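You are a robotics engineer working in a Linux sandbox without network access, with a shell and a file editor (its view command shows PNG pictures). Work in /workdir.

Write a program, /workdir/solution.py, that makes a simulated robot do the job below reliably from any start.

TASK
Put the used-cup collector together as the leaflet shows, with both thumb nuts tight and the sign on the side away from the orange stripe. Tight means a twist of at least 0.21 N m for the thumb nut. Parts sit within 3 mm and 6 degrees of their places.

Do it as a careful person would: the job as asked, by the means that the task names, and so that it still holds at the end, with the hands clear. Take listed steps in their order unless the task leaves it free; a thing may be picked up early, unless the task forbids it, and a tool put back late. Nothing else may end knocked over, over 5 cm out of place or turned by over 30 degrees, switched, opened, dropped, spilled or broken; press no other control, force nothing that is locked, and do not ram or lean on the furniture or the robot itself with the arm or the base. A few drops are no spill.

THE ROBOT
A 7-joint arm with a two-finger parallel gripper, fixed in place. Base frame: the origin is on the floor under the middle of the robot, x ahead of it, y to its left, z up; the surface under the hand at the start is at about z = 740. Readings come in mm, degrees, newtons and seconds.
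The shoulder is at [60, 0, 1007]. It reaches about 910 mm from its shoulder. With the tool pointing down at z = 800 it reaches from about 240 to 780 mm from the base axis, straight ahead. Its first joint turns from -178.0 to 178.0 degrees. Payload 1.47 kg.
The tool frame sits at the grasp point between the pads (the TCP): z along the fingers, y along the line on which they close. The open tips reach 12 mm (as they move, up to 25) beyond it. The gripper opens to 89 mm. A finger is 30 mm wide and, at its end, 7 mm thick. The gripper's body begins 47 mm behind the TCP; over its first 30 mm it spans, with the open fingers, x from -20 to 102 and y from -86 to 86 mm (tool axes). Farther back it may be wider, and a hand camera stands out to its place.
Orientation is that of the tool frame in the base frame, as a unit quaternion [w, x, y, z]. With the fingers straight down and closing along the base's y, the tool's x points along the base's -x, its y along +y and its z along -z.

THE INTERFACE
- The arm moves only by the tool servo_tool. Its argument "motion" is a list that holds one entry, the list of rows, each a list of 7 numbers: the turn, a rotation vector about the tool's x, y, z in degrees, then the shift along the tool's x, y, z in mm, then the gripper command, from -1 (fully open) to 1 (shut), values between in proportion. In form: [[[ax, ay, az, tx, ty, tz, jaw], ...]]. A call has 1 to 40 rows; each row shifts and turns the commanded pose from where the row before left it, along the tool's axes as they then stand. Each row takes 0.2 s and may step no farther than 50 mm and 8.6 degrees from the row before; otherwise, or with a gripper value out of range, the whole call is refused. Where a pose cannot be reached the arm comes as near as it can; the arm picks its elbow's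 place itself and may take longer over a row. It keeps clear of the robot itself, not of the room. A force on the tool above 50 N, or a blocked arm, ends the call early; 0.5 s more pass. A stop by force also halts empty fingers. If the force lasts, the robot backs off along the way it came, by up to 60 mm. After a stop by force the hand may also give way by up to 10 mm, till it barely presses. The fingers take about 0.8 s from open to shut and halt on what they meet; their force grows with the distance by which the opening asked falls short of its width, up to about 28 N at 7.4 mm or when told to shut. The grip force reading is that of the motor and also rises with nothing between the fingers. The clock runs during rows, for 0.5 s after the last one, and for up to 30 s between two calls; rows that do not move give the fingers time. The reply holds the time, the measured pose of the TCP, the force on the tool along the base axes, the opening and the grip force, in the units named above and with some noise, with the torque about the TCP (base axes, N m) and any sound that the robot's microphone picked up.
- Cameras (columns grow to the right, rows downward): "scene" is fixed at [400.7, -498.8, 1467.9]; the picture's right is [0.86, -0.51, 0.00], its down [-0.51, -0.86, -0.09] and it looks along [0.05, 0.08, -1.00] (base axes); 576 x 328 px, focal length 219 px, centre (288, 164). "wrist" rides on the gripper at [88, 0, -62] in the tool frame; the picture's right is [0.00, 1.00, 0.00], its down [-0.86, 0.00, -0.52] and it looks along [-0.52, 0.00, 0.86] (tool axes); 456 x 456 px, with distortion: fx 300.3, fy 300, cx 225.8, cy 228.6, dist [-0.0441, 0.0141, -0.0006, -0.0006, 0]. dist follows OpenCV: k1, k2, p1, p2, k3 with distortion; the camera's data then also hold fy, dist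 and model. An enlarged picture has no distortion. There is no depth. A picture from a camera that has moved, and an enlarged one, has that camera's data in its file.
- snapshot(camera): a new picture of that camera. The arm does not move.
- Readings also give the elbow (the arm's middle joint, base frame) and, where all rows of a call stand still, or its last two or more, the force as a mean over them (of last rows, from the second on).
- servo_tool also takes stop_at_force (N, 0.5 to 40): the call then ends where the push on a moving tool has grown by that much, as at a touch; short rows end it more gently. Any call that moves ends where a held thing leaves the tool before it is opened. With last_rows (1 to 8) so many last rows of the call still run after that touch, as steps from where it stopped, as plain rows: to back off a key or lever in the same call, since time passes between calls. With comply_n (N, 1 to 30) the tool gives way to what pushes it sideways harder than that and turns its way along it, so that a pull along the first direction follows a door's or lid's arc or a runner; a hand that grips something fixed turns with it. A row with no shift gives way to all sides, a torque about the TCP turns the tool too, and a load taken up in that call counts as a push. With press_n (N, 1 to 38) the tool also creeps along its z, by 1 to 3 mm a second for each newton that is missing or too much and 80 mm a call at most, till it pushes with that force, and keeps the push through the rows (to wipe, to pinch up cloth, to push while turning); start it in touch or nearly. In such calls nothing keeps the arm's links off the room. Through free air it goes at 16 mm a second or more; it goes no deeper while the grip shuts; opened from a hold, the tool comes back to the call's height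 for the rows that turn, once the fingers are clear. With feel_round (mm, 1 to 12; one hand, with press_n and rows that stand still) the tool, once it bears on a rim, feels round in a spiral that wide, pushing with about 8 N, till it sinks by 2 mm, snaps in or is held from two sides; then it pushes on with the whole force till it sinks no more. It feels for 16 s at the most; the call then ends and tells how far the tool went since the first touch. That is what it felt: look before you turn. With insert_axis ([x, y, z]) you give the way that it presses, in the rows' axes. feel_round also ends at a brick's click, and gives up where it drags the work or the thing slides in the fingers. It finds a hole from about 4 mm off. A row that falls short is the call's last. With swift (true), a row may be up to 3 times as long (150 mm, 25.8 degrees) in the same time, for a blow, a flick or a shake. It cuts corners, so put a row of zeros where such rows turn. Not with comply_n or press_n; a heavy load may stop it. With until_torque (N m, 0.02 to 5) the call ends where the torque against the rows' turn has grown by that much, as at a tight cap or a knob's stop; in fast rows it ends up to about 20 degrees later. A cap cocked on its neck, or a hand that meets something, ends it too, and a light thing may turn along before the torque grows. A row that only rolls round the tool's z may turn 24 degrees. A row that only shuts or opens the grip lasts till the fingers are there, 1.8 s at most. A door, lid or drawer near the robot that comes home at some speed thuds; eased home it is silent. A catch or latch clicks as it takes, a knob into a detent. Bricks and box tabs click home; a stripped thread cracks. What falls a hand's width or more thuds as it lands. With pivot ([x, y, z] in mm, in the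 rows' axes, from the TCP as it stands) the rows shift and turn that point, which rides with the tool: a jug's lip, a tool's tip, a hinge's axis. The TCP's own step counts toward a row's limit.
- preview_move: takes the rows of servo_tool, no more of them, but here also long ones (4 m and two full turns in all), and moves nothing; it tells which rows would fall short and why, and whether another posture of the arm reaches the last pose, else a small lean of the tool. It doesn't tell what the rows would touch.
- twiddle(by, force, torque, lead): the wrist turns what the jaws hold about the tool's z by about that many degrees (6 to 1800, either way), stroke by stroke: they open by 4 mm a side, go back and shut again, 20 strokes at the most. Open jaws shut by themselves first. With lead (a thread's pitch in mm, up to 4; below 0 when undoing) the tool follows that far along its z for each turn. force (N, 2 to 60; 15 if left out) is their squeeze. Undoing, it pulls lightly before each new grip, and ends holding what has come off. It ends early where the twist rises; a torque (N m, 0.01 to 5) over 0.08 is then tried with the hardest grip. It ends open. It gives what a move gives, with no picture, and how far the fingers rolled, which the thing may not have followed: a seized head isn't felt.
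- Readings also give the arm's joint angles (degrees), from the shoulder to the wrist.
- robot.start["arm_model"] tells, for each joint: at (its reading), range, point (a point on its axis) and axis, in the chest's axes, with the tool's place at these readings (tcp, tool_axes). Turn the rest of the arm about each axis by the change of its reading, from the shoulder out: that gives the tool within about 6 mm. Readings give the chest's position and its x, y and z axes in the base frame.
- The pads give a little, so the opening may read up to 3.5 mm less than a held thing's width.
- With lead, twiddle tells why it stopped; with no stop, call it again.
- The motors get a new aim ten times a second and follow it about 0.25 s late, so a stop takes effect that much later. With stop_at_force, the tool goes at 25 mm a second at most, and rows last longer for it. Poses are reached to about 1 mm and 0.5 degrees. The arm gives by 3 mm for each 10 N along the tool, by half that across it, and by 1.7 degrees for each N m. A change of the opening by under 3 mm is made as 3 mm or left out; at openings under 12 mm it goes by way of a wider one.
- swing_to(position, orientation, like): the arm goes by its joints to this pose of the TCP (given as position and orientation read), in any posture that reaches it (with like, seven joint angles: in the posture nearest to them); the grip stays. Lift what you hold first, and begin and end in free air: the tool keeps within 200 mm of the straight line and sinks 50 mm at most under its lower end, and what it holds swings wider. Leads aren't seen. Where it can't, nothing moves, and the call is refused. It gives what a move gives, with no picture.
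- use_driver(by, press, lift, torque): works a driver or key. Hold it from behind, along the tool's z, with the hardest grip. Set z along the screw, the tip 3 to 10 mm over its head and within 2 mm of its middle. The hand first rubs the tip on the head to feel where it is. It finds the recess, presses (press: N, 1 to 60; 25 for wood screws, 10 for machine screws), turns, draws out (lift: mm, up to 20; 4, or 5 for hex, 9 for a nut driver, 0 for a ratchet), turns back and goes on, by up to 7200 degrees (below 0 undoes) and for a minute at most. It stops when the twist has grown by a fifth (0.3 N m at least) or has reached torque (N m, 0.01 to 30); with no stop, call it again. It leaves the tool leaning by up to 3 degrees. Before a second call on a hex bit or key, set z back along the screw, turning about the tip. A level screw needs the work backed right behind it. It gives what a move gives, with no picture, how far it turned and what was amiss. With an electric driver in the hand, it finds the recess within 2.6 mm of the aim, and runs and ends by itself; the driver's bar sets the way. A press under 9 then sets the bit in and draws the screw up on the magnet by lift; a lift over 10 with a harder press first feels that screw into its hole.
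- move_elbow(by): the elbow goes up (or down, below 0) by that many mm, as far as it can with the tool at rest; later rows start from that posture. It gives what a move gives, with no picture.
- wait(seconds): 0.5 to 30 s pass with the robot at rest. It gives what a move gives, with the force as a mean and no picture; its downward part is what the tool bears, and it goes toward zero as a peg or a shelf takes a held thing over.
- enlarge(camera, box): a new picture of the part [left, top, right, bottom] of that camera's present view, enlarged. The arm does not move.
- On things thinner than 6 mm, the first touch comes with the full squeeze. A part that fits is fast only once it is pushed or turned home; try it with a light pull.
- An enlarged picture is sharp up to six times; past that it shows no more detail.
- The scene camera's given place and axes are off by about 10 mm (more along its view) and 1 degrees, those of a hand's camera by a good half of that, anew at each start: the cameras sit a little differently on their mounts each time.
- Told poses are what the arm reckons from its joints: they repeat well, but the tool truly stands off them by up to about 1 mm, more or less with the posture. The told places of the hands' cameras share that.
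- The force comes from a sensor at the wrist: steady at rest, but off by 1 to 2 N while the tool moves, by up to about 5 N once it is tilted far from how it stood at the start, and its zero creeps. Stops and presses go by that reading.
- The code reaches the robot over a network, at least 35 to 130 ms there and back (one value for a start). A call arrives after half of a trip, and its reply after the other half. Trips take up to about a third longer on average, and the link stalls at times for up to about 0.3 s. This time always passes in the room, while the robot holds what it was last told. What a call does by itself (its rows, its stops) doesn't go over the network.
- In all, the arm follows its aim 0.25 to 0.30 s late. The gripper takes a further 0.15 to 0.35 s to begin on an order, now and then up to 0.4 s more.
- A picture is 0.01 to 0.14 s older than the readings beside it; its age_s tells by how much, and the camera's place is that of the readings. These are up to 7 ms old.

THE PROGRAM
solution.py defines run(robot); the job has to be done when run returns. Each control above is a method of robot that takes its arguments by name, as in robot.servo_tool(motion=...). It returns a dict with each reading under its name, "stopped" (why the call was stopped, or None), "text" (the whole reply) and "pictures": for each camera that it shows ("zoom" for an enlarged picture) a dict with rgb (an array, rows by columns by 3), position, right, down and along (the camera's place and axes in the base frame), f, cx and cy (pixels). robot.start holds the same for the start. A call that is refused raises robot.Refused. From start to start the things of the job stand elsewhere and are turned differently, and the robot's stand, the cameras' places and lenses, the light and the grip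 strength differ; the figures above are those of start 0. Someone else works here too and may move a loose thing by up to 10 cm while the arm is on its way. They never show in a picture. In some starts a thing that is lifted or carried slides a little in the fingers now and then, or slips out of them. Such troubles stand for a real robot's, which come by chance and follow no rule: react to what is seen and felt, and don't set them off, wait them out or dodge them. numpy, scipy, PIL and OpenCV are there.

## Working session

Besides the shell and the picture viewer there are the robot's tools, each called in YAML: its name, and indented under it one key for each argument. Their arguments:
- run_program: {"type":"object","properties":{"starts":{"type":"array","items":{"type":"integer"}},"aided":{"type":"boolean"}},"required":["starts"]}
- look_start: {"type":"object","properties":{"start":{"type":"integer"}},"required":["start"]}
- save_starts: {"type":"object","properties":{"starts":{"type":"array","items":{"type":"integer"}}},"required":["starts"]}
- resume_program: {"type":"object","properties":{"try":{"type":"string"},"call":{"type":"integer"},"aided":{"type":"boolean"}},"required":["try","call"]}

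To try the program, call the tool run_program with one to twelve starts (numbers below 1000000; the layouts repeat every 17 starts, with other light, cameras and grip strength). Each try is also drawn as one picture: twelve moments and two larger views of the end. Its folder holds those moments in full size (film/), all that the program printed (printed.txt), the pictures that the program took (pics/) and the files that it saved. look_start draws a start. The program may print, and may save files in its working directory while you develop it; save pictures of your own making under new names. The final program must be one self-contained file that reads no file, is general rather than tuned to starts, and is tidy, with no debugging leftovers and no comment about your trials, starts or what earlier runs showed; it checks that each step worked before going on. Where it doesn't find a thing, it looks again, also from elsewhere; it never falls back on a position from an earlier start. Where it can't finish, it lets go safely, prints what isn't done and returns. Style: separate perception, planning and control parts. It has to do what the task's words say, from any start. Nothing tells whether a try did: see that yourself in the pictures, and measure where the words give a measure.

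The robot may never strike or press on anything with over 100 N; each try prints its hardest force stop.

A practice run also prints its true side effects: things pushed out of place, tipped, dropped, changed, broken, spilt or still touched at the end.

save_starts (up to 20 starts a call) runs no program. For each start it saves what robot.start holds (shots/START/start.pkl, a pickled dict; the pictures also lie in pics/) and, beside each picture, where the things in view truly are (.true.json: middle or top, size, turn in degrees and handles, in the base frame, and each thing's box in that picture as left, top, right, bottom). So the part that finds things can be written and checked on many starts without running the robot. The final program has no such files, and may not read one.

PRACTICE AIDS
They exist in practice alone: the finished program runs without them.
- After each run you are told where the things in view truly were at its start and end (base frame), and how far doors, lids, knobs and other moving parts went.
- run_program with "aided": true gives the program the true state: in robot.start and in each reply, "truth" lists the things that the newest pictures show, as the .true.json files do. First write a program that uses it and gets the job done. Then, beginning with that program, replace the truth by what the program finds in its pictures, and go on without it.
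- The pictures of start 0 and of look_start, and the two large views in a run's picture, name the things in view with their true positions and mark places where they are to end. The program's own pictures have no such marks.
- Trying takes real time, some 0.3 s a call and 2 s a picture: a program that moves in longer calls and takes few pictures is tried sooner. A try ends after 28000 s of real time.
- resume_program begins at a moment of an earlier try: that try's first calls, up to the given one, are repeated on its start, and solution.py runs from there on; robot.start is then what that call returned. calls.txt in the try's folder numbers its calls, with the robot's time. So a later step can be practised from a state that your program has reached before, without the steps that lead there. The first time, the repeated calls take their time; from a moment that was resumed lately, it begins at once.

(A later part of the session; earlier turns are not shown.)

```bash
cd /workdir/dev; cat src/f_planning.py
```

```text
def hand_points(opening):
    """Points all over the gripper, its camera and the wrist, in the tool frame."""
    fingers = [(x, side * (opening / 2 + share * np.interp(back, *FINGER)), tip_reach(opening) - back)
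               for side in SIDES for back in range(0, 121, 5) for x in (-15, -5, 5, 15) for share in (0, .35, .7, 1)]
    return np.vstack([fingers, _HAND_BODY])


_HAND_BODY = np.vstack([piece.skin(11) for piece in (
    Bulk((44, 100), (-77, -47)), Bulk((76, 106), (-150, -77)), Bulk((88,), (-290, -150)),
    Bulk((34, 60), (-88, -47), (87, 0)), Bulk((66, 40), (-150, -88), (71, 0)))])


class Scene:
    """The things of the job, and the room around them that the arm must keep out of.

    `site` lies under the middle of the base, with x pointing away from the robot.
    """

    def __init__(self, site, shoulder):
        self.site, self.things = site, []
        self.place_fittings(site)
        self.unseen = []  # room that is kept clear till it has been looked at
        self.table = (Bulk((3000, 3000), (-100, 0)), site)
        self.robot = (Bulk((240,), (-600, 100)), pose(shoulder))
        self.surroundings = [  # the wall, and what is on the neighbouring tables
            (Bulk((100, 3000), (0, 900), (350, 0)), site), (Bulk((540, 400), (0, 70), (30, 670)), site),
            (Bulk((220, 400), (0, 370), (190, 670)), site), (Bulk((540, 400), (0, 40), (30, -680)), site)]

    def of(self, part):
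        return [thing for thing in self.things if thing.part is part]

    def place_fittings(self, at):
        self.things[:2] = Thing(FITTINGS, at), Thing(LEAFLET, at @ LEAFLET_AT)

    def built(self):
        """The base, and what is fitted on it."""
        return self.of(BASE) + [thing for thing in self.things if thing.part in KIT and not thing.loose]

    def shift_built(self, shift):
        """Notes that the base has moved with all that is on it."""
        for thing in self.built():
            thing.at = shift @ thing.at
        for thing in self.things:
            thing.seat = None if thing.seat is None else shift @ thing.seat

    def obstacles(self, without=()):
        return self.surroundings + self.unseen + [(piece, thing.at) for thing in self.things if thing not in without
                                                  for piece in thing.part.bulk]

    def canopy(self):
        """The room that the loose things might take if someone moved them."""
        return [(Bulk((thing.part.size + 150,), (TABLE, thing.skin[:, 2].max())), pose(thing.middle * [1, 1, 0]))
                for thing in self.things if thing.loose]

    def hazard(self, part, places):
        """How bad a fall from these places is: worse from high up, and near an edge, the leaflet or a tube."""
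        x, y, height = np.moveaxis(apply(inverse(self.site), places), -1, 0)
        hazard = 1 + height / 50 + 3 * (x < -190) + 3 * (np.abs(y) > 400) + 8 * (x > 30) * (np.abs(y) < 260)
        for tube in self.of(TUBE) if part not in (TUBE, PLATE) else ():
            aside = np.linalg.norm((places - tube.middle)[..., :2], axis=-1)
            hazard += 20 * tube.upright * np.clip((80 - aside) / 35, 0, 1)
        return hazard

    def open_table(self, step):
        """Places all over the table where a part may lie."""
        places = grid(np.eye(4), (-260, 290), (-470, 460), step)
        return apply(self.site, places[(places[:, 0] < 78) | (np.abs(places[:, 1]) > 222)])


def gap(points, obstacles, enough=40.):
    """The least distance from the points to the obstacles, counted up to `enough`."""
    middle = (points.min(0) + points.max(0)) / 2
    radius = np.linalg.norm(points - middle, axis=1).max()
    for bulk, at in obstacles:
        back = inverse(at)
        if bulk.distance(apply(back, middle)) < radius + enough:
            enough = min(enough, bulk.distance(apply(back, points)).min())
    return enough


def backed(tool, distance):
    return shifted(tool, -distance * tool[:3, 2])


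def strain(joints):
    """How awkward a posture is: the arm drawn back or folded far, the wrist bent back, or the hand rolled far."""
    return (max(0, -35 - joints[1]) / 2 + max(0, joints[3] - 140) / 5 + 12 * (joints[5] < 0)
            + max(0, abs(joints[6]) - 130) / 10)


def postures_between(a, b):
    """Postures all along the swing from a to b, the coarse steps first."""
    postures = np.linspace(a, b, int(np.abs(b - a) @ [12, 12, 6, 9, 6, 6, 3] / 25) + 3)[1:-1]
    return postures[np.argsort([format(i + 1, "012b")[::-1] for i in range(len(postures))])]


def cheapest_way(count, pairs, costs, place_free, leg_free):
    """The cheapest way from place 0 to place 1 by the legs `pairs`, or None. Only likely ways are checked."""
    costs = costs.copy()
    while True:
        legs = np.isfinite(costs)
        graph = csr_matrix((costs[legs], pairs[legs].T), (count, count))
        onward, way = csgraph.dijkstra(graph, False, 1, return_predecessors=True)[1], [0]
        while way[-1] > 1 or len(way) == 1:
            way.append(int(onward[way[-1]]))
        if way[-1] < 0:
            return None
        closed = np.isin(pairs, [place for place in way[1:-1] if not place_free(place)]).any(1)
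        for leg in () if closed.any() else map(sorted, zip(way, way[1:])):
            closed |= not leg_free(*leg) and (pairs == leg).all(1)
        if not closed.any():
            return way
        costs[closed] = np.inf


def spins(part):
    """The turns that leave a part looking the same."""
    ends = [np.eye(4), end_for_end(part)] if part is TUBE else [np.eye(4)]
    return [end @ pose(rotation=turn(Z, angle)) for end in ends for angle in range(0, 360, part.symmetry or 15)]


class Planner:
    """Chooses tool poses and paths that the arm can reach and that touch nothing."""
    LINK_RADIUS = 58

    def __init__(self, kinematics, scene, camera):
        self.kinematics, self.scene, self.camera = kinematics, scene, camera

    def room(self, joints, points, without=(), table=True, more=()):
        """How far the arm, and these points that ride on the tool, are from everything."""
        tool, centres, _ = self.kinematics.forward(joints)
        obstacles = self.scene.obstacles(without) + [self.scene.table] * table + list(more)
        links = np.vstack([np.linspace(a, b, 8) for a, b in zip(centres[3:6], centres[4:7])])
        return min(gap(apply(tool, points), obstacles + [self.scene.robot]),
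                   gap(links, obstacles + [self.scene.table], 40 + self.LINK_RADIUS) - self.LINK_RADIUS)

    def free(self, tool, points, margin, most_strain=np.inf):
        """Whether the arm gets there with this margin."""
        joints = self.kinematics.solve(tool)
        return joints is not None and strain(joints) < most_strain and self.room(joints, points) > margin

    def viewpoint(self, target, distance, facing, lean, points, blockers):
        """A free tool pose that shows the target from about this distance and side, past the things `blockers`."""
        options = itertools.product(range(-180, 180, 30), (0, -15, 15, -30, 30), (1, .8, 1.2, .6))
        for aside, tilt, share in sorted(options, key=lambda o: abs(o[0]) / 3 + abs(o[1]) + 70 * abs(o[2] - 1)):
            tool = hand((0, 0, 0), facing + aside, lean + tilt)
            tool = shifted(tool, target - apply(tool @ self.camera.on_tool, share * distance * Z))
            eye = (tool @ self.camera.on_tool)[:3, 3]
            if not hidden(target[None], eye, blockers)[0] and self.free(tool, points, 30, 3.5):
                return tool
        return None

    def way_out(self, tool, distance, points):
        """The farthest pose, up to this distance behind the tool, that the hand can freely back to."""
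        steps = np.arange(20, distance + 1, 5)
        free = itertools.takewhile(lambda back: self.free(backed(tool, back), points, 1), steps[2:])
        return backed(tool, max([min(distance, 25), *free]))

    def exits(self, tool, joints, points):
        """(distance, tool pose, posture) for the places that a free straight move leads to."""
        found, least = [(0, tool, joints)], min(self.room(joints, points) - 1, 6)
        inward = unit((self.kinematics.shoulder - tool[:3, 3]) * [1, 1, 0])
        for way in Z, unit(Z + .5 * inward), unit(Z - .5 * inward), -tool[:3, 2]:
            for distance in range(20, 321, 20):
                moved = shifted(tool, distance * way)
                posture = self.kinematics.solve(moved)
                if posture is None or self.room(posture, points) < least:
                    break
                if distance % 40 == 0 and not any(np.allclose(moved, other[1], atol=5) for other in found):
                    found.append((distance + 20 * (way is not Z), moved, posture))
        return found

    def route(self, start, joints, goal, points):
        """A free way: the pose to go straight to, and the postures to swing through from there.

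        The last of them leads straight to the goal. None if there is no such way.
        """
        end = self.kinematics.solve(goal)
        if end is None:
            return None

        def free(posture):
            return self.room(posture, points, more=canopy) > margin

        def clear(a, b):
            return all(map(free, postures_between(a, b)))

        exits = self.exits(start, joints, points), self.exits(goal, end, points)
        detours = [self.kinematics.solve(pose(apply(self.scene.site, (x, y, z)), tool[:3, :3]))
                   for z in (220, 300, 150) for x in (-150, -230) for y in (0, -200, 200) for tool in (start, goal)]
        for margin, canopy in (20, self.scene.canopy()), (25, ()), (10, ()):
            outs, ins = ([way for way in ways if free(way[2])] for ways in exits)
            for a, b in sorted(itertools.product(outs, ins), key=lambda pair: pair[0][0] + pair[1][0]):
                if clear(a[2], b[2]):
                    return a[1], [b[2]]
            for via in (posture for posture in detours if posture is not None and free(posture)):
                a = next((a for a in outs if clear(a[2], via)), None)
                b = a and next((b for b in ins if clear(via, b[2])), None)
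                if b:
                    return a[1], [via, b[2]]
        return None

    def low_route(self, start, joints, goal, points, part, hold):
        """Like `route`, for a held part: by short swings, and where it comes to the least harm if it slips out."""
        end = self.kinematics.solve(goal)
        if end is None:
            return None

        def underside(tool):
            return np.r_[apply(tool @ hold, part.middle)[:2], apply(tool, points)[:, 2].min()]

        def distances(place):
            return np.linalg.norm((place - ends)[:, :2], axis=1)

        def free(posture):
            near_ends = rooms - 2 + .1 * np.linalg.norm(underside(self.kinematics.forward(posture)[0]) - ends, axis=1)
            return self.room(posture, points) > min(17, *near_ends)

        @functools.cache
        def posture_at(i):
            """The hand turns on the way, and is through with that before the last stretch."""
            gone, left = np.maximum(distances(places[i]) - [20, 110], [0, 1e-3])
            tool = self.kinematics.forward(joints + gone / (gone + left) * (end - joints))[0]
            posture = (joints, end)[i] if i < 2 else self.kinematics.solve(shifted(tool, places[i] - underside(tool)))
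            return posture if i < 2 or posture is not None and free(posture) else None

        @functools.cache
        def leg_free(i, j):
            return all(map(free, postures_between(posture_at(i), posture_at(j))))

        ends = np.array([underside(start), underside(goal)])
        rooms = np.array([self.room(posture, points) for posture in (joints, end)])
        spots = [spot for spot in grid(pose(ends[1], self.scene.site[:3, :3]), (-420, 421), (-700, 701), 35)
                 if distances(spot).sum() < distances(ends[0]).sum() + 240]
        levels = TABLE + np.array([40, 60, 95, 135, 170, 205, 250])
        heights = [ends[1, 2], *levels[np.abs(levels - ends[1, 2]) > 8]]
        places = np.vstack([ends, [(*spot[:2], height) for spot in [ends[0]] + spots for height in heights]])
        pairs = KDTree(places).query_pairs(120, output_type="ndarray")
        a, b = places[pairs[:, 0]], places[pairs[:, 1]]
        costs = np.linalg.norm(b - a, axis=1) * self.scene.hazard(part, np.linspace(a, b, 5)).mean(0) + 40
        way = cheapest_way(len(places), pairs, costs, lambda i: posture_at(i) is not None, leg_free)
        return way and (start, [posture_at(i) for i in way[1:]])

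    @staticmethod
    def holds(part, grip):
        """The tool's poses in the part's frame that hold it, the straightest first, each with its drawback."""
        for offset, lean, spin in itertools.product(grip.offsets, sorted(grip.leans, key=abs), grip.spins):
            hold = backed(hand(grip.point, spin, lean), tip_reach(grip.width) - grip.bite) @ pose(offset * X)
            if grip.corner is not None:
                if hold[:3, 2] @ grip.corner < .4:
                    continue
                hold = shifted(hold, -FINGER_WIDTH / 2 * np.sign(hold[:3, 0] @ grip.corner) * hold[:3, 0])
            if gap(apply(hold, _HAND_BODY), [(piece, np.eye(4)) for piece in part.bulk]) > 3:
                yield hold, abs(lean) / 4 + abs(offset)

    def stance(self, part, at, grip, hold, without=(), margin=2., dislike=lambda tool: 0):
        """The drawback of the best turn of a part at `at` for the hand to stand in this hold, and that turn.

        The hand has to be free there, and also a little way up and back.
        """
        points, options = hand_points(grip.opening), []
        for spin in spins(part):
            tool = at @ spin @ hold
            tilt = angle_between(tool[:3, 2], -Z)
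            if tilt < 100 and gap(apply(tool, points), [self.scene.table]) > 1:
                options.append((tilt / 8 + tilt ** 2 / 200 + 40 * abs(tool[2, 1]), spin))
        best, obstacles = (np.inf, None), self.scene.obstacles(without)
        for drawback, spin in sorted(options, key=lambda option: option[0]):
            tool, room = at @ spin @ hold, 20
            for shift in 0, 25 * Z, -25 * tool[:3, 2], 50 * unit(Z - tool[:3, 2]):
                if room > margin and drawback + 60 / room < best[0]:
                    room = gap(apply(shifted(tool, shift), points), obstacles, room)
            if room > margin and drawback + 60 / room < best[0]:
                postures = [self.kinematics.solve(t) for t in (tool, shifted(tool, 40 * Z), backed(tool, 40))]
                if all(q is not None and self.room(q, points, without, table=False) > margin for q in postures):
                    best = min(best, (drawback + 60 / room + strain(postures[0]) + dislike(tool), spin),
                               key=lambda option: option[0])
        return best

    def picks(self, thing, grip):
        """The holds in which a thing can be taken where it lies, the best first: (drawback, hold, its turn)."""
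        def dislike(tool):
            eye = (backed(tool, 40) @ self.camera.on_tool)[:3, 3]
            blocked = hidden(thing.skin[::5], eye, [other for other in self.scene.things if other is not thing])
            alike = [abs(tool[:3, 1] @ old[:3, 1]) > .9 and tool[:3, 2] @ old[:3, 2] > .99 for old in thing.tried]
            return 20 * max(blocked.mean() - .25, 0) + 15 * sum(alike)

        stances = [(drawback, hold, *self.stance(thing.part, thing.at, grip, hold, [thing], dislike=dislike))
                   for hold, drawback in self.holds(thing.part, grip)]
        return sorted(((drawback + more, hold, spin) for drawback, hold, more, spin in stances if spin is not None),
                      key=lambda pick: pick[0])

    def grasp(self, thing, goal, picks=None):
        """How to take a thing so that it can be put at `goal`, or None.

        That is a grip, a hold (the tool's pose in the thing's frame) and the turn of that frame that it goes with.
        """
        for grip in thing.part.grips:
            least, best = np.inf, None
            for picking, hold, spin in picks(grip) if picks else self.picks(thing, grip):
                if picking < least:
                    drawback = picking + self.stance(thing.part, goal, grip, hold, [thing])[0]
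                    if drawback < least:
                        least, best = drawback, (grip, hold, spin)
            if best:
                return best
        return None

    def openness(self, place, obstacles):
        """How much room there is around and above a place on the table, and to the table's edges."""
        x, y, _ = apply(inverse(self.scene.site), place)
        column = np.array([[*place[:2], TABLE + z] for z in (5, 50, 110)])
        return gap(column, obstacles, min(x + 240, 470 - abs(y), 130))

    def open_spots(self, thing):
        """The most open places on the table, some way apart."""
        obstacles, places = self.scene.obstacles([thing]), grid(self.scene.site, (-170, 200), (-370, 371), 20)
        rooms, spots = [self.openness(place, obstacles) for place in places], []
        for i in np.argsort(rooms)[::-1]:
            if rooms[i] > 45 and all(np.linalg.norm(places[i] - spot) > 90 for spot in spots):
                spots.append(places[i])
        return spots

    def moves(self, thing, rests, most_spots):
        """The free poses on the table, lying in these ways, that a thing can be taken to, each with its grasp."""
        picks, part = functools.cache(lambda grip: self.picks(thing, grip)), thing.part
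        obstacles = self.scene.obstacles([thing])
        for rest, spot in itertools.product(rests, self.open_spots(thing)[:most_spots]):
            for angle in range(0, 360, 360 if rest[2, 2] > .99 else 45):
                at = pose(spot, self.scene.site[:3, :3] @ turn(Z, angle)) @ rest
                at = shifted(at, (spot - apply(at, part.middle)) * [1, 1, 0])
                grasp = gap(apply(at, part.skin), obstacles) > 10 and self.grasp(thing, at, picks)
                if grasp:
                    yield at, grasp

    def stopover(self, thing, further=True):
        """A pose on the table from which a thing is easier to take, and the grasp to get it there; or None."""
        def from_there(at, plan):
            now, thing.at = thing.at, at
            found, thing.at = plan(), now
            return found

        for at, grasp in self.moves(thing, thing.part.stopovers, 5):
            if at[2, 2] > thing.at[2, 2] + .6 or from_there(at, lambda: self.grasp(thing, thing.seat)):
                return at, grasp
        as_it_lies = min(thing.part.rests, key=lambda rest: abs(rest[2, 2] - thing.at[2, 2]))
        for at, grasp in itertools.islice(self.moves(thing, [as_it_lies], 2), 8 * further):
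            if from_there(at, lambda: self.stopover(thing, False)):
                return at, grasp
        return None

    def ways_into_the_open(self, thing):
        """The directions in which a thing can slide towards more open room: (that room, direction, how far)."""
        obstacles, skin, ways = self.scene.obstacles([thing]), thing.skin, []
        least = min(gap(skin, obstacles), 0) - 2
        for angle in range(0, 360, 15):
            way = self.scene.site[:3, :3] @ turn(Z, angle) @ X
            lengths = itertools.takewhile(lambda d: gap(skin + d * way, obstacles) > least, range(10, 241, 10))
            rooms = [(self.openness(thing.middle + d * way, obstacles) - .1 * d, d) for d in lengths if d > 20]
            room, length = max(rooms, default=(0, 0))
            if length and room > min(self.openness(thing.middle, obstacles), 40):
                ways.append((room, way, length))
        return ways

    @staticmethod
    def touch(thing, rotation, side):
        """The tool pose, turned like this, in which the shut fingers stand just off a thing on this side, or on top."""
        points, body = hand_points(0) @ rotation.T, [(bulk, thing.at) for bulk in thing.part.bulk]
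        lowest = points[points[:, 2] < points[:, 2].min() + 1].mean(0)
        height = max(thing.skin[:, 2].min() + 3, thing.middle[2] - 10)
        place, off = np.r_[thing.middle[:2], height] - lowest, 1 if side[2] else 5
        while (clear := gap(place + points, body)) < off:
            place = place + max(off + .5 - clear, 1) * side
        return pose(place, rotation)

    def nudge(self, thing):
        """A stroke of the shut fingers that takes a thing into more open room, or None.

        That is the first tool pose, the shift, and whether they drag the thing from above for want of room behind it.
        """
        def room(tool, bodies):
            return gap(apply(tool, points), bodies, 8)

        obstacles, body = self.scene.obstacles([thing]), [(bulk, thing.at) for bulk in thing.part.bulk]
        points, ways, strokes = hand_points(0), self.ways_into_the_open(thing), []
        random, tall = np.random.default_rng(len(thing.tried)), thing.upright and thing.part.size > 80
        for _ in range(2000 if ways else 0):
            openness, way, length = ways[random.integers(len(ways))]
            bearing, tilt, facing, chance = random.uniform(0, [360, 55, 360, 1])
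            dragging = chance < .5 and not tall
            rotation = turn(turn(Z, bearing) @ X, tilt) @ hand((0, 0, 0), facing)[:3, :3]
            tool = self.touch(thing, rotation, Z if dragging else -way)
            rooms = (room(shifted(tool, d * way), obstacles) for d in range(0, min(length, 70) + 1, 10))
            rooms = list(itertools.takewhile(lambda least: least > 2, rooms))
            if len(rooms) > 2:
                flat_on = 0 if dragging else abs(tool[:3, 1] @ way)
                merit = .3 * openness + 3 * (min(rooms) + len(rooms)) - .2 * tilt + 12 * flat_on
                strokes.append((merit, tool, 10 * (len(rooms) - 1) * way, dragging))
        for _, tool, shift, dragging in sorted(strokes, key=lambda stroke: -stroke[0]):
            down, up = ([shifted(tool, end + z * Z) for z in range(10, 51, 10)] for end in (0, shift))
            if (all(room(t, obstacles) > 2 for t in down + up) and all(room(t, body) > 2 for t in down)
                    and all(self.free(t, points[:1], 1) for t in (tool, down[-1], up[-1]))):
                return tool, shift, dragging
        return None
```

```bash
cd /workdir/dev; cat src/d_perception.py
```

```text
# ============================================================================
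# Perception
# ============================================================================

FINGER_WIDTH = 30
FINGER = (0, 18, 38, 50, 75, 90, 120), (7, 10, 16, 36, 42, 42, 18)  # its thickness at these distances behind the tip


def tip_reach(opening):
    """How far the fingertips stand out beyond the TCP: the fingers swing on 55 mm links."""
    return np.sqrt(55 ** 2 - (opening / 2 - 9) ** 2) - 29.9


def finger_corners(opening):
    """For each finger, the corners of its tapering stretches, in the tool frame."""
    sections = list(zip(*FINGER))
    return [np.array([(edge * FINGER_WIDTH / 2, side * (opening / 2 + y), tip_reach(opening) - back)
                      for back, thickness in stretch for y in (0, thickness) for edge in SIDES])
            for side in SIDES for stretch in zip(sections, sections[1:])]


def hidden(points, eye, things):
    """Which points lie behind one of these things."""
    behind = np.zeros(len(points), bool)
    ways, lengths = unit(eye - points), np.linalg.norm(eye - points, axis=1)
    for thing in things:
        back = inverse(thing.at)
        for bulk in thing.part.bulk:
            offset, radius = apply(thing.at, bulk.middle) - points, np.linalg.norm(bulk.half)
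            near = np.flatnonzero(~behind & (np.linalg.norm(np.cross(offset, ways), axis=1) < radius))
            gone, least = np.full(len(near), 5.), np.full(len(near), np.inf)
            for _ in range(14 if len(near) else 0):
                ahead = bulk.distance(apply(back, points[near] + gone[:, None] * ways[near]))
                gone, least = np.minimum(gone + np.maximum(ahead, 3), lengths[near]), np.minimum(least, ahead)
            behind[near] = least < .7
    return behind


class Camera:
    """The hand camera: its told place on the tool, and how it truly sits on its mount."""

    def __init__(self, picture, tool):
        self.on_tool = inverse(tool) @ pose(picture["position"], self.axes(picture))
        self.focal, self.centre = picture["f"], np.array([picture["cx"], picture["cy"]])
        self.width = picture["rgb"].shape[1]
        self.mount = np.eye(4)
        self.balance = np.ones(3, np.float32)  # gains that take out the colour cast

    @staticmethod
    def axes(picture):
        return Rotation.from_matrix(np.c_[picture["right"], picture["down"], picture["along"]]).as_matrix()

    def set_balance(self, view, grey_points):
        cast = np.median(view.read(view.rgb / self.balance + 4, view.project(grey_points))[0], 0)
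        self.balance = (cast.mean() / cast).clip(.8, 1.25).astype(np.float32)

    def box_around(self, tool, points):
        """The square of the picture that holds these points."""
        seen = apply(inverse(tool @ self.on_tool @ self.mount), points)
        pixels = np.clip(seen[:, :2] / np.maximum(seen[:, 2:], 1) * self.focal + self.centre, 0, self.width)
        low, high = pixels.min(0), pixels.max(0)
        side = int(np.clip((high - low).max() + 10, self.width / 5, self.width))
        left, top = np.clip((low + high - side) / 2, 0, self.width - side).astype(int).tolist()
        return [left, top, left + side, top + side]


class View:
    """One undistorted picture of the hand camera."""

    def __init__(self, camera, picture, tcp, opening):
        self.camera, self.tool = camera, pose(tcp, camera.axes(picture) @ camera.on_tool[:3, :3].T)
        self.told = self.tool @ camera.on_tool
        self.focal, self.centre = picture["f"], np.array([picture["cx"], picture["cy"]]) - .5
        self.rgb = cv2.GaussianBlur(picture["rgb"] * camera.balance, (0, 0), .9)
        self.free = np.zeros(self.rgb.shape[:2], np.uint8)
        self.free[4:-4, 4:-4] = 1
        for corners in finger_corners(opening):
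            self.cover(apply(self.tool, corners))
        across, down = (cv2.Sobel(self.rgb, cv2.CV_32F, dx, 1 - dx, scale=1 / 8) for dx in (1, 0))
        xx, yy, xy = (across ** 2).sum(2), (down ** 2).sum(2), (across * down).sum(2)
        self.grain = max(np.sqrt(np.median(xx + yy)), .5)
        self._directions = {0: np.dstack([xx - yy, 2 * xy]) / (xx + yy + (2.5 * self.grain) ** 2)[..., None]}
        self._paints = {}

    @property
    def pose(self):
        return self.told @ self.camera.mount

    def project(self, points, camera_pose=None):
        seen = apply(inverse(self.pose if camera_pose is None else camera_pose), points)
        return seen[..., :2] / np.maximum(seen[..., 2:], 1) * self.focal + self.centre

    def scale(self, point):
        """mm per pixel at a point."""
        return np.linalg.norm(point - self.pose[:3, 3]) / self.focal

    def cover(self, corners, margin=1.):
        """Leaves out the stretch of the picture that a convex thing hides."""
        hull = cv2.convexHull(np.clip(self.project(corners), -5000, 5000).astype(np.int32))
        cv2.fillPoly(self.free, [hull], 0)
        cv2.polylines(self.free, [hull], True, 0, 4 + int(2 * margin / self.scale(corners.mean(0))))

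    def read(self, layer, pixels):
        """A layer's values at these pixels, and whether each is in clear view."""
        x, y = (np.clip(pixels[..., i] + .5, 0, layer.shape[1 - i] - 1).astype(int) for i in (0, 1))
        return layer[y, x], self.free[y, x] > 0

    def directions(self, blur):
        """The edges' doubled normal directions; near unit length on any clear edge."""
        blur = round(blur)
        if blur not in self._directions:
            self._directions[blur] = cv2.GaussianBlur(self._directions[0], (0, 0), blur)
        return self._directions[blur]

    def paint(self, name):
        """Where the picture has this kind of colour."""
        if name not in self._paints:
            r, g, b = np.moveaxis(self.rgb + 4, 2, 0)
            neutral = (np.abs(np.log(b / r)) < .28) & (np.abs(np.log(g * g / (r * b))) < .25)
            self._paints[name] = {
                "green": (g > 1.25 * r) & (g > .98 * b),
                "orange": (r > 1.35 * g) & (r > 1.7 * b),
                "yellow": (g > 1.4 * b) & (r > .9 * g) & (r < 1.4 * g),
                "dark": neutral & (g < .9 * np.median(g)),
                "pale": neutral & (g > .6 * np.median(g)),
                "neutral": neutral,
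                "any": g > 0}[name]
        return self._paints[name]

    def outline(self, shape, at, spacing=5, blockers=()):
        """The shape's edge points that the camera can see, and their normals in the picture."""
        eye = apply(inverse(at), self.pose[:3, 3])
        points, ways = shape.edges(eye, spacing * self.scale(at[:3, 3]))
        pixels = self.project(apply(at, points))
        keep = (np.abs(pixels / len(self.free) - .5) < .6).all(1)
        keep[keep] = ~shape.hides(points[keep], eye)
        keep[keep] = ~hidden(apply(at, points[keep]), self.pose[:3, 3], blockers)
        along = unit(self.project(apply(at, points[keep] + .1 * ways[keep])) - pixels[keep])
        return points[keep], np.c_[along[:, 1], -along[:, 0]]

    def edge_match(self, points, normals, blur=0):
        """How well sets of points lie on edges with these normals (up to 1), and the share in view."""
        found, clear = self.read(self.directions(blur), self.project(points))
        wanted = np.c_[normals[:, 0] ** 2 - normals[:, 1] ** 2, 2 * normals[:, 0] * normals[:, 1]]
        count = clear.sum(-1)
        return ((found * wanted).sum(-1) * clear).sum(-1) / np.maximum(count, 12), count / max(len(normals), 1)

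    def paint_match(self, name, points):
        """The share of each set of points that has this colour, and the share in view."""
        found, clear = self.read(self.paint(name), self.project(points))
        return (found & clear).sum(-1) / np.maximum(clear.sum(-1), 1), clear.mean(-1)

    def nearest_edges(self, pixels, normals, reach):
        """For each pixel, how far along its normal the nearest clear edge is, and how sure that is."""
        steps = np.arange(-reach - 1, reach + 1.01, .5)
        colours = 0
        for aside in (-2, 0, 2):
            grid = pixels[:, None] + normals[:, None] * steps[:, None] + aside * normals[:, None, ::-1] * [1, -1]
            colours += cv2.remap(self.rgb, grid.astype(np.float32), None, cv2.INTER_CUBIC,
                                 borderMode=cv2.BORDER_REPLICATE) / 3
        slope = np.linalg.norm(colours[:, 2:] - colours[:, :-2], axis=2) / self.grain
        before, here, after, steps = slope[:, :-2], slope[:, 1:-1], slope[:, 2:], steps[2:-2]
        merit = ((here > before) & (here >= after)) * (
            np.minimum(here, 8) * np.exp(-(steps / reach) ** 2) + .01 * here)
        best = np.arange(len(pixels)), merit.argmax(1)
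        bend = np.minimum(before[best] - 2 * here[best] + after[best], -1e-6)
        offsets = steps[best[1]] + np.clip(.25 * (before[best] - after[best]) / bend, -.5, .5)
        return offsets, np.clip((here[best] - 1.3) / 3, 0, 1) * (merit[best] > 0) * self.read(self.free, pixels)[1]


class Sighting:
    """A part's pose as some pictures show it, with the share of its edges that were found there."""

    def __init__(self, views, part, at, blockers):
        self.at, seen = at, []
        # Pictures from different postures disagree by a fraction of a millimetre.
        play = np.array(list(itertools.product(np.arange(-.9, 1, .3) if len(views) > 1 else [0], repeat=2)))
        for view in views:
            points, normals = view.outline(part.shape, at, blockers=blockers)
            edges, clear = view.edge_match(apply(at, points) + (play @ view.pose[:3, :2].T)[:, None], normals)
            seen.append((edges.max(), view.paint_match(part.paint, apply(at, part.flecks))[0],
                         clear.mean() * len(points) / max(len(view.outline(part.shape, at)[0]), 1)))
        shown = np.array(seen)[:, 2]
        self.edges, paint, self.in_view = np.average(seen, 0, shown + 1e-6)
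        enough = np.minimum(shown / .3, 1).sum() / min(len(views), 2)
        self.merit = self.edges * min(1, .5 + paint) * min(1, enough)


def measure(views, part, guess, spread, blockers=(), frame=None):
    """Fits a part's edges to one or more pictures.

    `spread` is how far the guess may be off, as a twist in `frame` (the part's middle, level, if left out).
    """
    frame = pose(apply(guess, part.middle)) if frame is None else frame
    spread, local = np.maximum(spread, 1e-3), inverse(frame) @ guess

    def placed(values):
        return frame @ twist(values) @ local

    def outlines(values, spacing):
        every = [(view, *view.outline(part.shape, placed(values), spacing, blockers)) for view in views]
        return [outline for outline in every if len(outline[1]) >= 12]

    def narrow():
        """Narrows the spread down by trying many poses on ever less blurred edges."""
        random = np.random.default_rng(0)
        values, scatter = np.zeros(6), np.diag(spread ** 2.)
        for remaining in range(6, 0, -1):
            tried = np.vstack([values, random.multivariate_normal(values, scatter, 500)])
            turns = Rotation.from_rotvec(tried[:, 3:], degrees=True).as_matrix()
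            merit = -.002 * ((tried / spread) ** 2).sum(1)
            for view, points, normals in outlines(values, 8):
                moved = apply(frame, apply(local, points) @ turns.transpose(0, 2, 1) + tried[:, None, :3])
                blur = np.clip(.4 * np.abs(np.diff(view.project(moved[:40]), axis=0)).mean(), 1, 2 * remaining)
                match, in_view = view.edge_match(moved, normals, blur)
                merit += match * np.sqrt(in_view / max(in_view[0], .05)).clip(0, 1) / len(views)
            best = tried[np.argsort(-merit)[:20]]
            values, scatter = best[:5].mean(0), np.cov(best.T) + .02 * scatter
        return values

    def settle(values):
        """Moves the pose till the part's outline lies on the pictures' edges."""
        for reach in (5, 4, 3, 3, 2.5, 2.5):
            stiffness, pull = np.diag(2 / spread ** 2), -2 * values / spread ** 2
            for view, points, normals in outlines(values, 5):
                pixels = view.project(apply(placed(values), points))
                offsets, weights = view.nearest_edges(pixels, normals, reach)
                weights = weights / (1 + (offsets / (.35 * reach)) ** 2) ** 1.5
                effect = np.array([((view.project(apply(placed(values + nudge), points)) - pixels) * normals).sum(1)
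                                   for nudge in 1e-3 * np.eye(6)]) / 1e-3
                stiffness, pull = stiffness + (effect * weights) @ effect.T, pull + (effect * weights) @ offsets
            values = values + np.linalg.solve(stiffness, pull)
        return Sighting(views, part, placed(values), blockers)

    near, far = settle(np.zeros(6)), settle(narrow())
    return far if far.edges > near.edges + .015 else near


class Ground:
    """The heights of the table and of the upright things on it, around a place."""
    CELL, REACH = 3, 390

    def __init__(self, centre, things):
        self.corner, span = centre[:2] - self.REACH, np.arange(0, 2 * self.REACH, self.CELL)
        places = np.dstack([*np.meshgrid(*(self.corner[:, None] + span), indexing="ij"), np.zeros((len(span),) * 2)])
        self.heights = np.full(places.shape[:2], TABLE)
        for thing in things:
            for bulk in thing.part.bulk if thing.upright else ():
                places[..., 2] = level = apply(thing.at, bulk.middle)[2]
                above = bulk.distance(apply(inverse(thing.at), places) * [1, 1, 0] + bulk.middle * Z) < -1
                if bulk.half[1] + bulk.half[0] > 15:  # nothing comes to rest on a post
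                    self.heights[above] = np.maximum(self.heights[above], level + bulk.half[2])

    def dropped(self, origins, part, way):
        """These origins, raised or lowered till the part, turned this way, bears on the ground."""
        middle = apply(way, part.middle)
        points = apply(way, part.skin)
        points = points[points[:, 2] < middle[2] + 1]
        places = origins[:, None, :2] + (middle + .8 * (points - middle))[:, :2]
        cells = np.clip((places - self.corner) / self.CELL + .5, 0, len(self.heights) - 1).astype(int)
        return np.c_[origins[:, :2], (self.heights[cells[..., 0], cells[..., 1]] - points[:, 2]).max(1)]


def candidates(views, part, ways, places, step, agreeing, most=6, ground=None):
    """The likeliest poses of a part that lies in one of these ways at one of these places, or on the ground there.

    A pose counts for as much as the weakest of its `agreeing` best pictures makes of it.
    """
    anchor = part.middle
    if part.landmark and not ground:
        landmark, anchor = part.landmark
        near = candidates(views, landmark, part.rests[:1], places, step, agreeing, 10)
        places = np.vstack([places[:0]] + [grid(pose([*at[:2, 3], places[0, 2]]), (-4, 5), (-4, 5), 4) for at in near])
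    found = []
    for way in ways:
        origins = places - apply(way, anchor) * [1, 1, 0]
        origins = ground.dropped(origins, part, way) if ground else origins
        flecks = origins[:, None] + apply(way, part.flecks[:12])
        painted = np.array([np.all(np.greater(view.paint_match(part.paint, flecks), .55), 0) for view in views])
        likely = np.flatnonzero(painted.sum(0) >= agreeing)
        tiles = np.unique((places[likely, :2] - places[:1, :2]) // 90, axis=0, return_inverse=True)[1].ravel()
        for tile in np.unique(tiles):
            members = likely[tiles == tile]
            merits = np.zeros((len(views), len(members)))
            for i in np.flatnonzero(painted[:, members].any(1)):
                points, normals = views[i].outline(part.shape, shifted(way, origins[members].mean(0)),
                                                   max(3, part.size / 40 / views[i].scale(origins[members[0]])))
                blur = .5 * step / views[i].scale(origins[members[0]])
                match, in_view = views[i].edge_match(origins[members, None] + apply(way, points), normals, blur)
                merits[i] = match * painted[i, members] * np.minimum(in_view / .8, 1)
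            merits = np.sort(merits, 0)[-agreeing]
            for _ in range(2):
                best = merits.argmax()
                found.append((merits[best], shifted(way, origins[members[best]])))
                merits[np.linalg.norm(places[members] - places[members[best]], axis=1) < 20] = 0
    chosen = []
    for merit, at in sorted(found, key=lambda item: -item[0]):
        if len(chosen) < most and merit > .05 and not any(same_pose(part, at, other, 12, 20) for other in chosen):
            chosen.append(at)
    return chosen


def same_pose(part, a, b, distance, angle):
    """Whether two poses of a part agree, but for turns that do not show."""
    spin = angle_between(a[:3, 0], b[:3, 0]) if part.symmetry else 0
    spin = min(spin, 180 - spin) if part.symmetry == 180 else spin
    return (np.linalg.norm(apply(a, part.middle) - apply(b, part.middle)) < distance
            and max(angle_between(a[:3, 2], b[:3, 2]), spin) < angle)


def seated(part, at, seat):
    """Whether a part is in its seat, but for its play there and what pictures can tell."""
    return same_pose(part, at, seat, 7 if part is SIGN else 3.5, 5.5)


def ways_to_lie(part, rest):
    """The rest pose, turned about the upright in steps fine enough for a search."""
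    if not part.symmetry and abs(rest[2, 2]) > .99:
        return [rest]
    span = part.symmetry if part.symmetry and rest[2, 2] > .99 else 360
    return [pose(rotation=turn(Z, a)) @ rest for a in np.arange(0, span, np.clip(1500 / part.size, 4, 15))]


def grid(frame, x_range, y_range, step):
    return apply(frame, list(itertools.product(np.arange(*x_range, step), np.arange(*y_range, step), [0])))


def calibrate(camera, sightings, base):
    """Sets the camera's mount so that all (view, pose) sightings of the base agree; returns the base's pose."""
    marks = np.array([(x, y, DECK + 8) for x in (-40, 40) for y in (-120, 0, 120)]
                     + [(0, side * POST_Y, .7 * POST_TOP) for side in SIDES])
    seen = [view.project(apply(at, marks)) for view, at in sightings]
    spread = np.array([8, 8, 8, 1, 1, 1, 30, 30, 1, .15, .15, 5])

    def misses(values):
        points = apply(base @ twist(values[6:]), marks)
        return np.r_[np.ravel([(view.project(points, view.told @ twist(values[:6])) - pixels)
                               * view.scale(base[:3, 3]) / .6 for (view, _), pixels in zip(sightings, seen)]),
                     values / spread]

    values = least_squares(misses, np.zeros(12), loss="soft_l1").x
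    camera.mount = twist(values[:6])
    return base @ twist(values[6:])


def slack(shift, rise, tilt, spin):
    """How far a pose may be off: level and upright, in mm, then in tilt and in spin."""
    return np.array([shift, shift, rise, tilt, tilt, spin], float)


def levelled(at, height=TABLE):
    """The upright pose at this height that has the same place and heading."""
    return pose([*at[:2, 3], height], turn(Z, heading(at[:3, 0])))


def settled(part, at, level):
    """The pose set right for a part that rests on a table at this level, or None if it does not."""
    for rest in part.rests:
        down = at[:3, :3] @ rest[2, :3]
        if angle_between(down, Z) < 6:
            middle, rotation = apply(at, part.middle), turn_between(down, Z) @ at[:3, :3]
            height = level + apply(rest, part.middle)[2]
            if abs(height - middle[2]) < 5:
                return pose([*middle[:2], height] - rotation @ part.middle, rotation)
    return None


def find(views, part, places, step, taken, count=1):
    """The poses of up to `count` parts of a kind that lie flat on the table, apart from the things `taken`."""
    found, spread = [], slack(5, 4, 3, 3) if part is PLATE else slack(5, 1.5, 1.5, 6)
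    for rest in part.rests:
        for guess in candidates(views, part, ways_to_lie(part, rest), places, step, 2, 2 + 2 * count):
            paints = [(view, *view.paint_match(part.paint, apply(guess, part.flecks))) for view in views]
            showing = sorted((item for item in paints if item[2] > .75),
                             key=lambda item: -item[1] / item[0].scale(guess[:3, 3]))
            sightings = sorted((measure([view], part, guess, spread) for view, _, _ in showing[:3]),
                               key=lambda sighting: -sighting.merit)[:2]
            if len(sightings) == 2 and same_pose(part, sightings[0].at, sightings[1].at, 10, 15):
                found.append((np.mean([sighting.merit for sighting in sightings]), sightings[0].at))
        chosen = []
        for merit, at in sorted(found, key=lambda item: -item[0]):
            others = taken + [Thing(part, other) for _, other in chosen]
            if merit > .48 and len(chosen) < count and not any(overlap(Thing(part, at), other) for other in others):
                chosen.append((merit, at))
        if len(chosen) == count and chosen[-1][0] > .68:
            break
    return [right_way_round(views, part, at) for _, at in chosen]


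def ways_to_fall(part):
    """The ways a part may come to lie among other things, in steps fine enough for a search."""
    if part is PLATE:
        return ways_to_lie(part, np.eye(4))
    step = 15 if part.size > 80 else 30
    ways = [turn(Z, angle) @ turn(Y, tilt) for tilt in range(0, 91 if part in (TUBE, SIGN) else 181, step)
            for angle in np.linspace(0, 360, max(1, int(360 * np.sin(np.radians(tilt)) / step)), endpoint=False)]
    if part is SIGN:
        ways += [turn(Z, angle) @ turn(Y, tilt) @ turn(Z, roll) for angle in range(0, 180, step)
                 for tilt, roll in [(0, 0)] + [(90, roll) for roll in range(step, 180, step)]]
    return [pose(rotation=way) for way in ways]


def find_fallen(views, thing, centre, reach, step, others, hints=()):
    """Sightings of a thing that lies anyhow near a place, the best first; `hints` are poses to try as well.

    It may lie on the table, on the other things, or in its seat.
    """
    part = thing.part
    solids = [(Bulk((4000, 4000), (0, TABLE)), np.eye(4))] + [(bulk, o.at) for o in others for bulk in o.part.bulk]
    places = grid(pose(centre * [1, 1, 0]), (-reach, reach + 1), (-reach, reach + 1), step)
    guesses = candidates(views, part, ways_to_fall(part), places, step, 2, 16, Ground(centre, others)) + list(hints)
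    if thing.seat is not None and np.linalg.norm((thing.seat[:3, 3] - centre)[:2]) < reach + 20:
        guesses += [thing.seat, shifted(thing.seat, 8 * Z)]
    sightings = []
    for guess in guesses if len(views) > 1 else ():
        sighting = measure(views, part, guess, slack(step * .7 + 1, part.size / 30 + 1, 7, 7), others)
        if thing.seat is None or np.linalg.norm((sighting.at - thing.seat)[:3, 3]) > 12:
            points = apply(sighting.at, part.shape.edges(np.array([300., 0, 0]), 5)[0])
            sunk = -min(bulk.distance(apply(inverse(at), points)).min() for bulk, at in solids)
            sighting.merit /= 1 + (max(sunk - 1.2, 0) / 4) ** 2
        sighting.at = right_way_round(views, part, sighting.at)
        sightings.append(sighting)
    distinct = []
    for sighting in sorted(sightings, key=lambda other: -other.merit):
        if not any(same_pose(part, sighting.at, other.at, 10, 180) for other in distinct):
            distinct.append(sighting)
    return distinct


def overlap(thing, other):
    """Whether a thing would stand inside another, or a loose one inside it."""
    return any(piece.distance(apply(inverse(outer.at), inner.middle)) < 0
               for inner, outer in [(thing, other), (other, thing)][:1 + other.loose] for piece in outer.part.bulk)


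def slot_match(view, plate):
    points, normals = view.outline(SLOT, plate, 3)
    return max(np.prod(view.edge_match(apply(shifted(plate, plate[:3, 0] * dx), points), normals))
               for dx in np.arange(-2, 2.1, .5)) if len(points) else 0


def text_match(view, sign):
    """How much darker the sign's upper half is than its lower half."""
    halves = np.array([[(0, y, z + low) for y in range(-24, 25) for z in range(46)] for low in (5, 59)])
    red, clear = view.read(view.rgb[..., 0], view.project(apply(sign, halves)))
    return np.log(red[0].mean() / red[1].mean()) * (clear.mean() > .95)


def end_for_end(part):
    return pose(2 * part.middle, turn(X, 180))


def right_way_round(views, part, at):
    """Tells apart two poses with the same outline: by the slot of the plate, and by the text of a fallen sign."""
    if part is PLATE:
        return max(at, at @ HALF_TURN, key=lambda plate: sum(slot_match(view, plate) for view in views))
    if part is SIGN and abs(at[2, 2]) < .7:
        return max(at, at @ end_for_end(SIGN), key=lambda sign: sum(text_match(view, sign) for view in views))
    return at


def sign_by_its_ends(view, at, pads):
    """The pose of a sign that shows edge on between the pads, from where its yellow begins and ends."""
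    corners = apply(inverse(pads) @ at, [(0, y, z) for y in (-30, 30) for z in (0, 110)])
    slides, swings = np.arange(-25, 25, .5), np.arange(-12, 12, .2)
    tried = np.array(list(itertools.product(range(-3, 4), [0], slides, [0], swings, [0])))
    turns = Rotation.from_rotvec(tried[:, 3:], degrees=True).as_matrix()
    pixels = view.project(apply(pads, corners @ turns.transpose(0, 2, 1) + tried[:, None, :3]))
    ends = np.take_along_axis(pixels, pixels[..., 1:].argsort(1)[:, [0, -1]], 1)  # the uppermost and the lowest
    inward = np.array([[0, 1], [0, -1]])
    yellowness = np.log((view.rgb[..., 1] + 4) / (view.rgb[..., 2] + 4)).clip(0, .7)
    steps = np.mean([side * view.read(yellowness, ends + side * distance * inward)[0]
                     for side in SIDES for distance in (1, 2, 3, 5)], 0)
    merit = steps.sum(1) - .01 * ((tried / [1, 1, 10, 1, 3, 1]) ** 2).sum(1)
    return pads @ twist(tried[merit.argmax()]) @ inverse(pads) @ at


def stripe_share(view, base):
    """How much of the stripe's place on the base's -x face is orange, and the share of it in view."""
    rows = np.array([[(-58, y, z) for y in range(-40, 41, 4)] for z in range(2, 13)])
    orange, in_view = view.paint_match("orange", apply(base, rows))
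    return orange.max(), in_view.mean()
```

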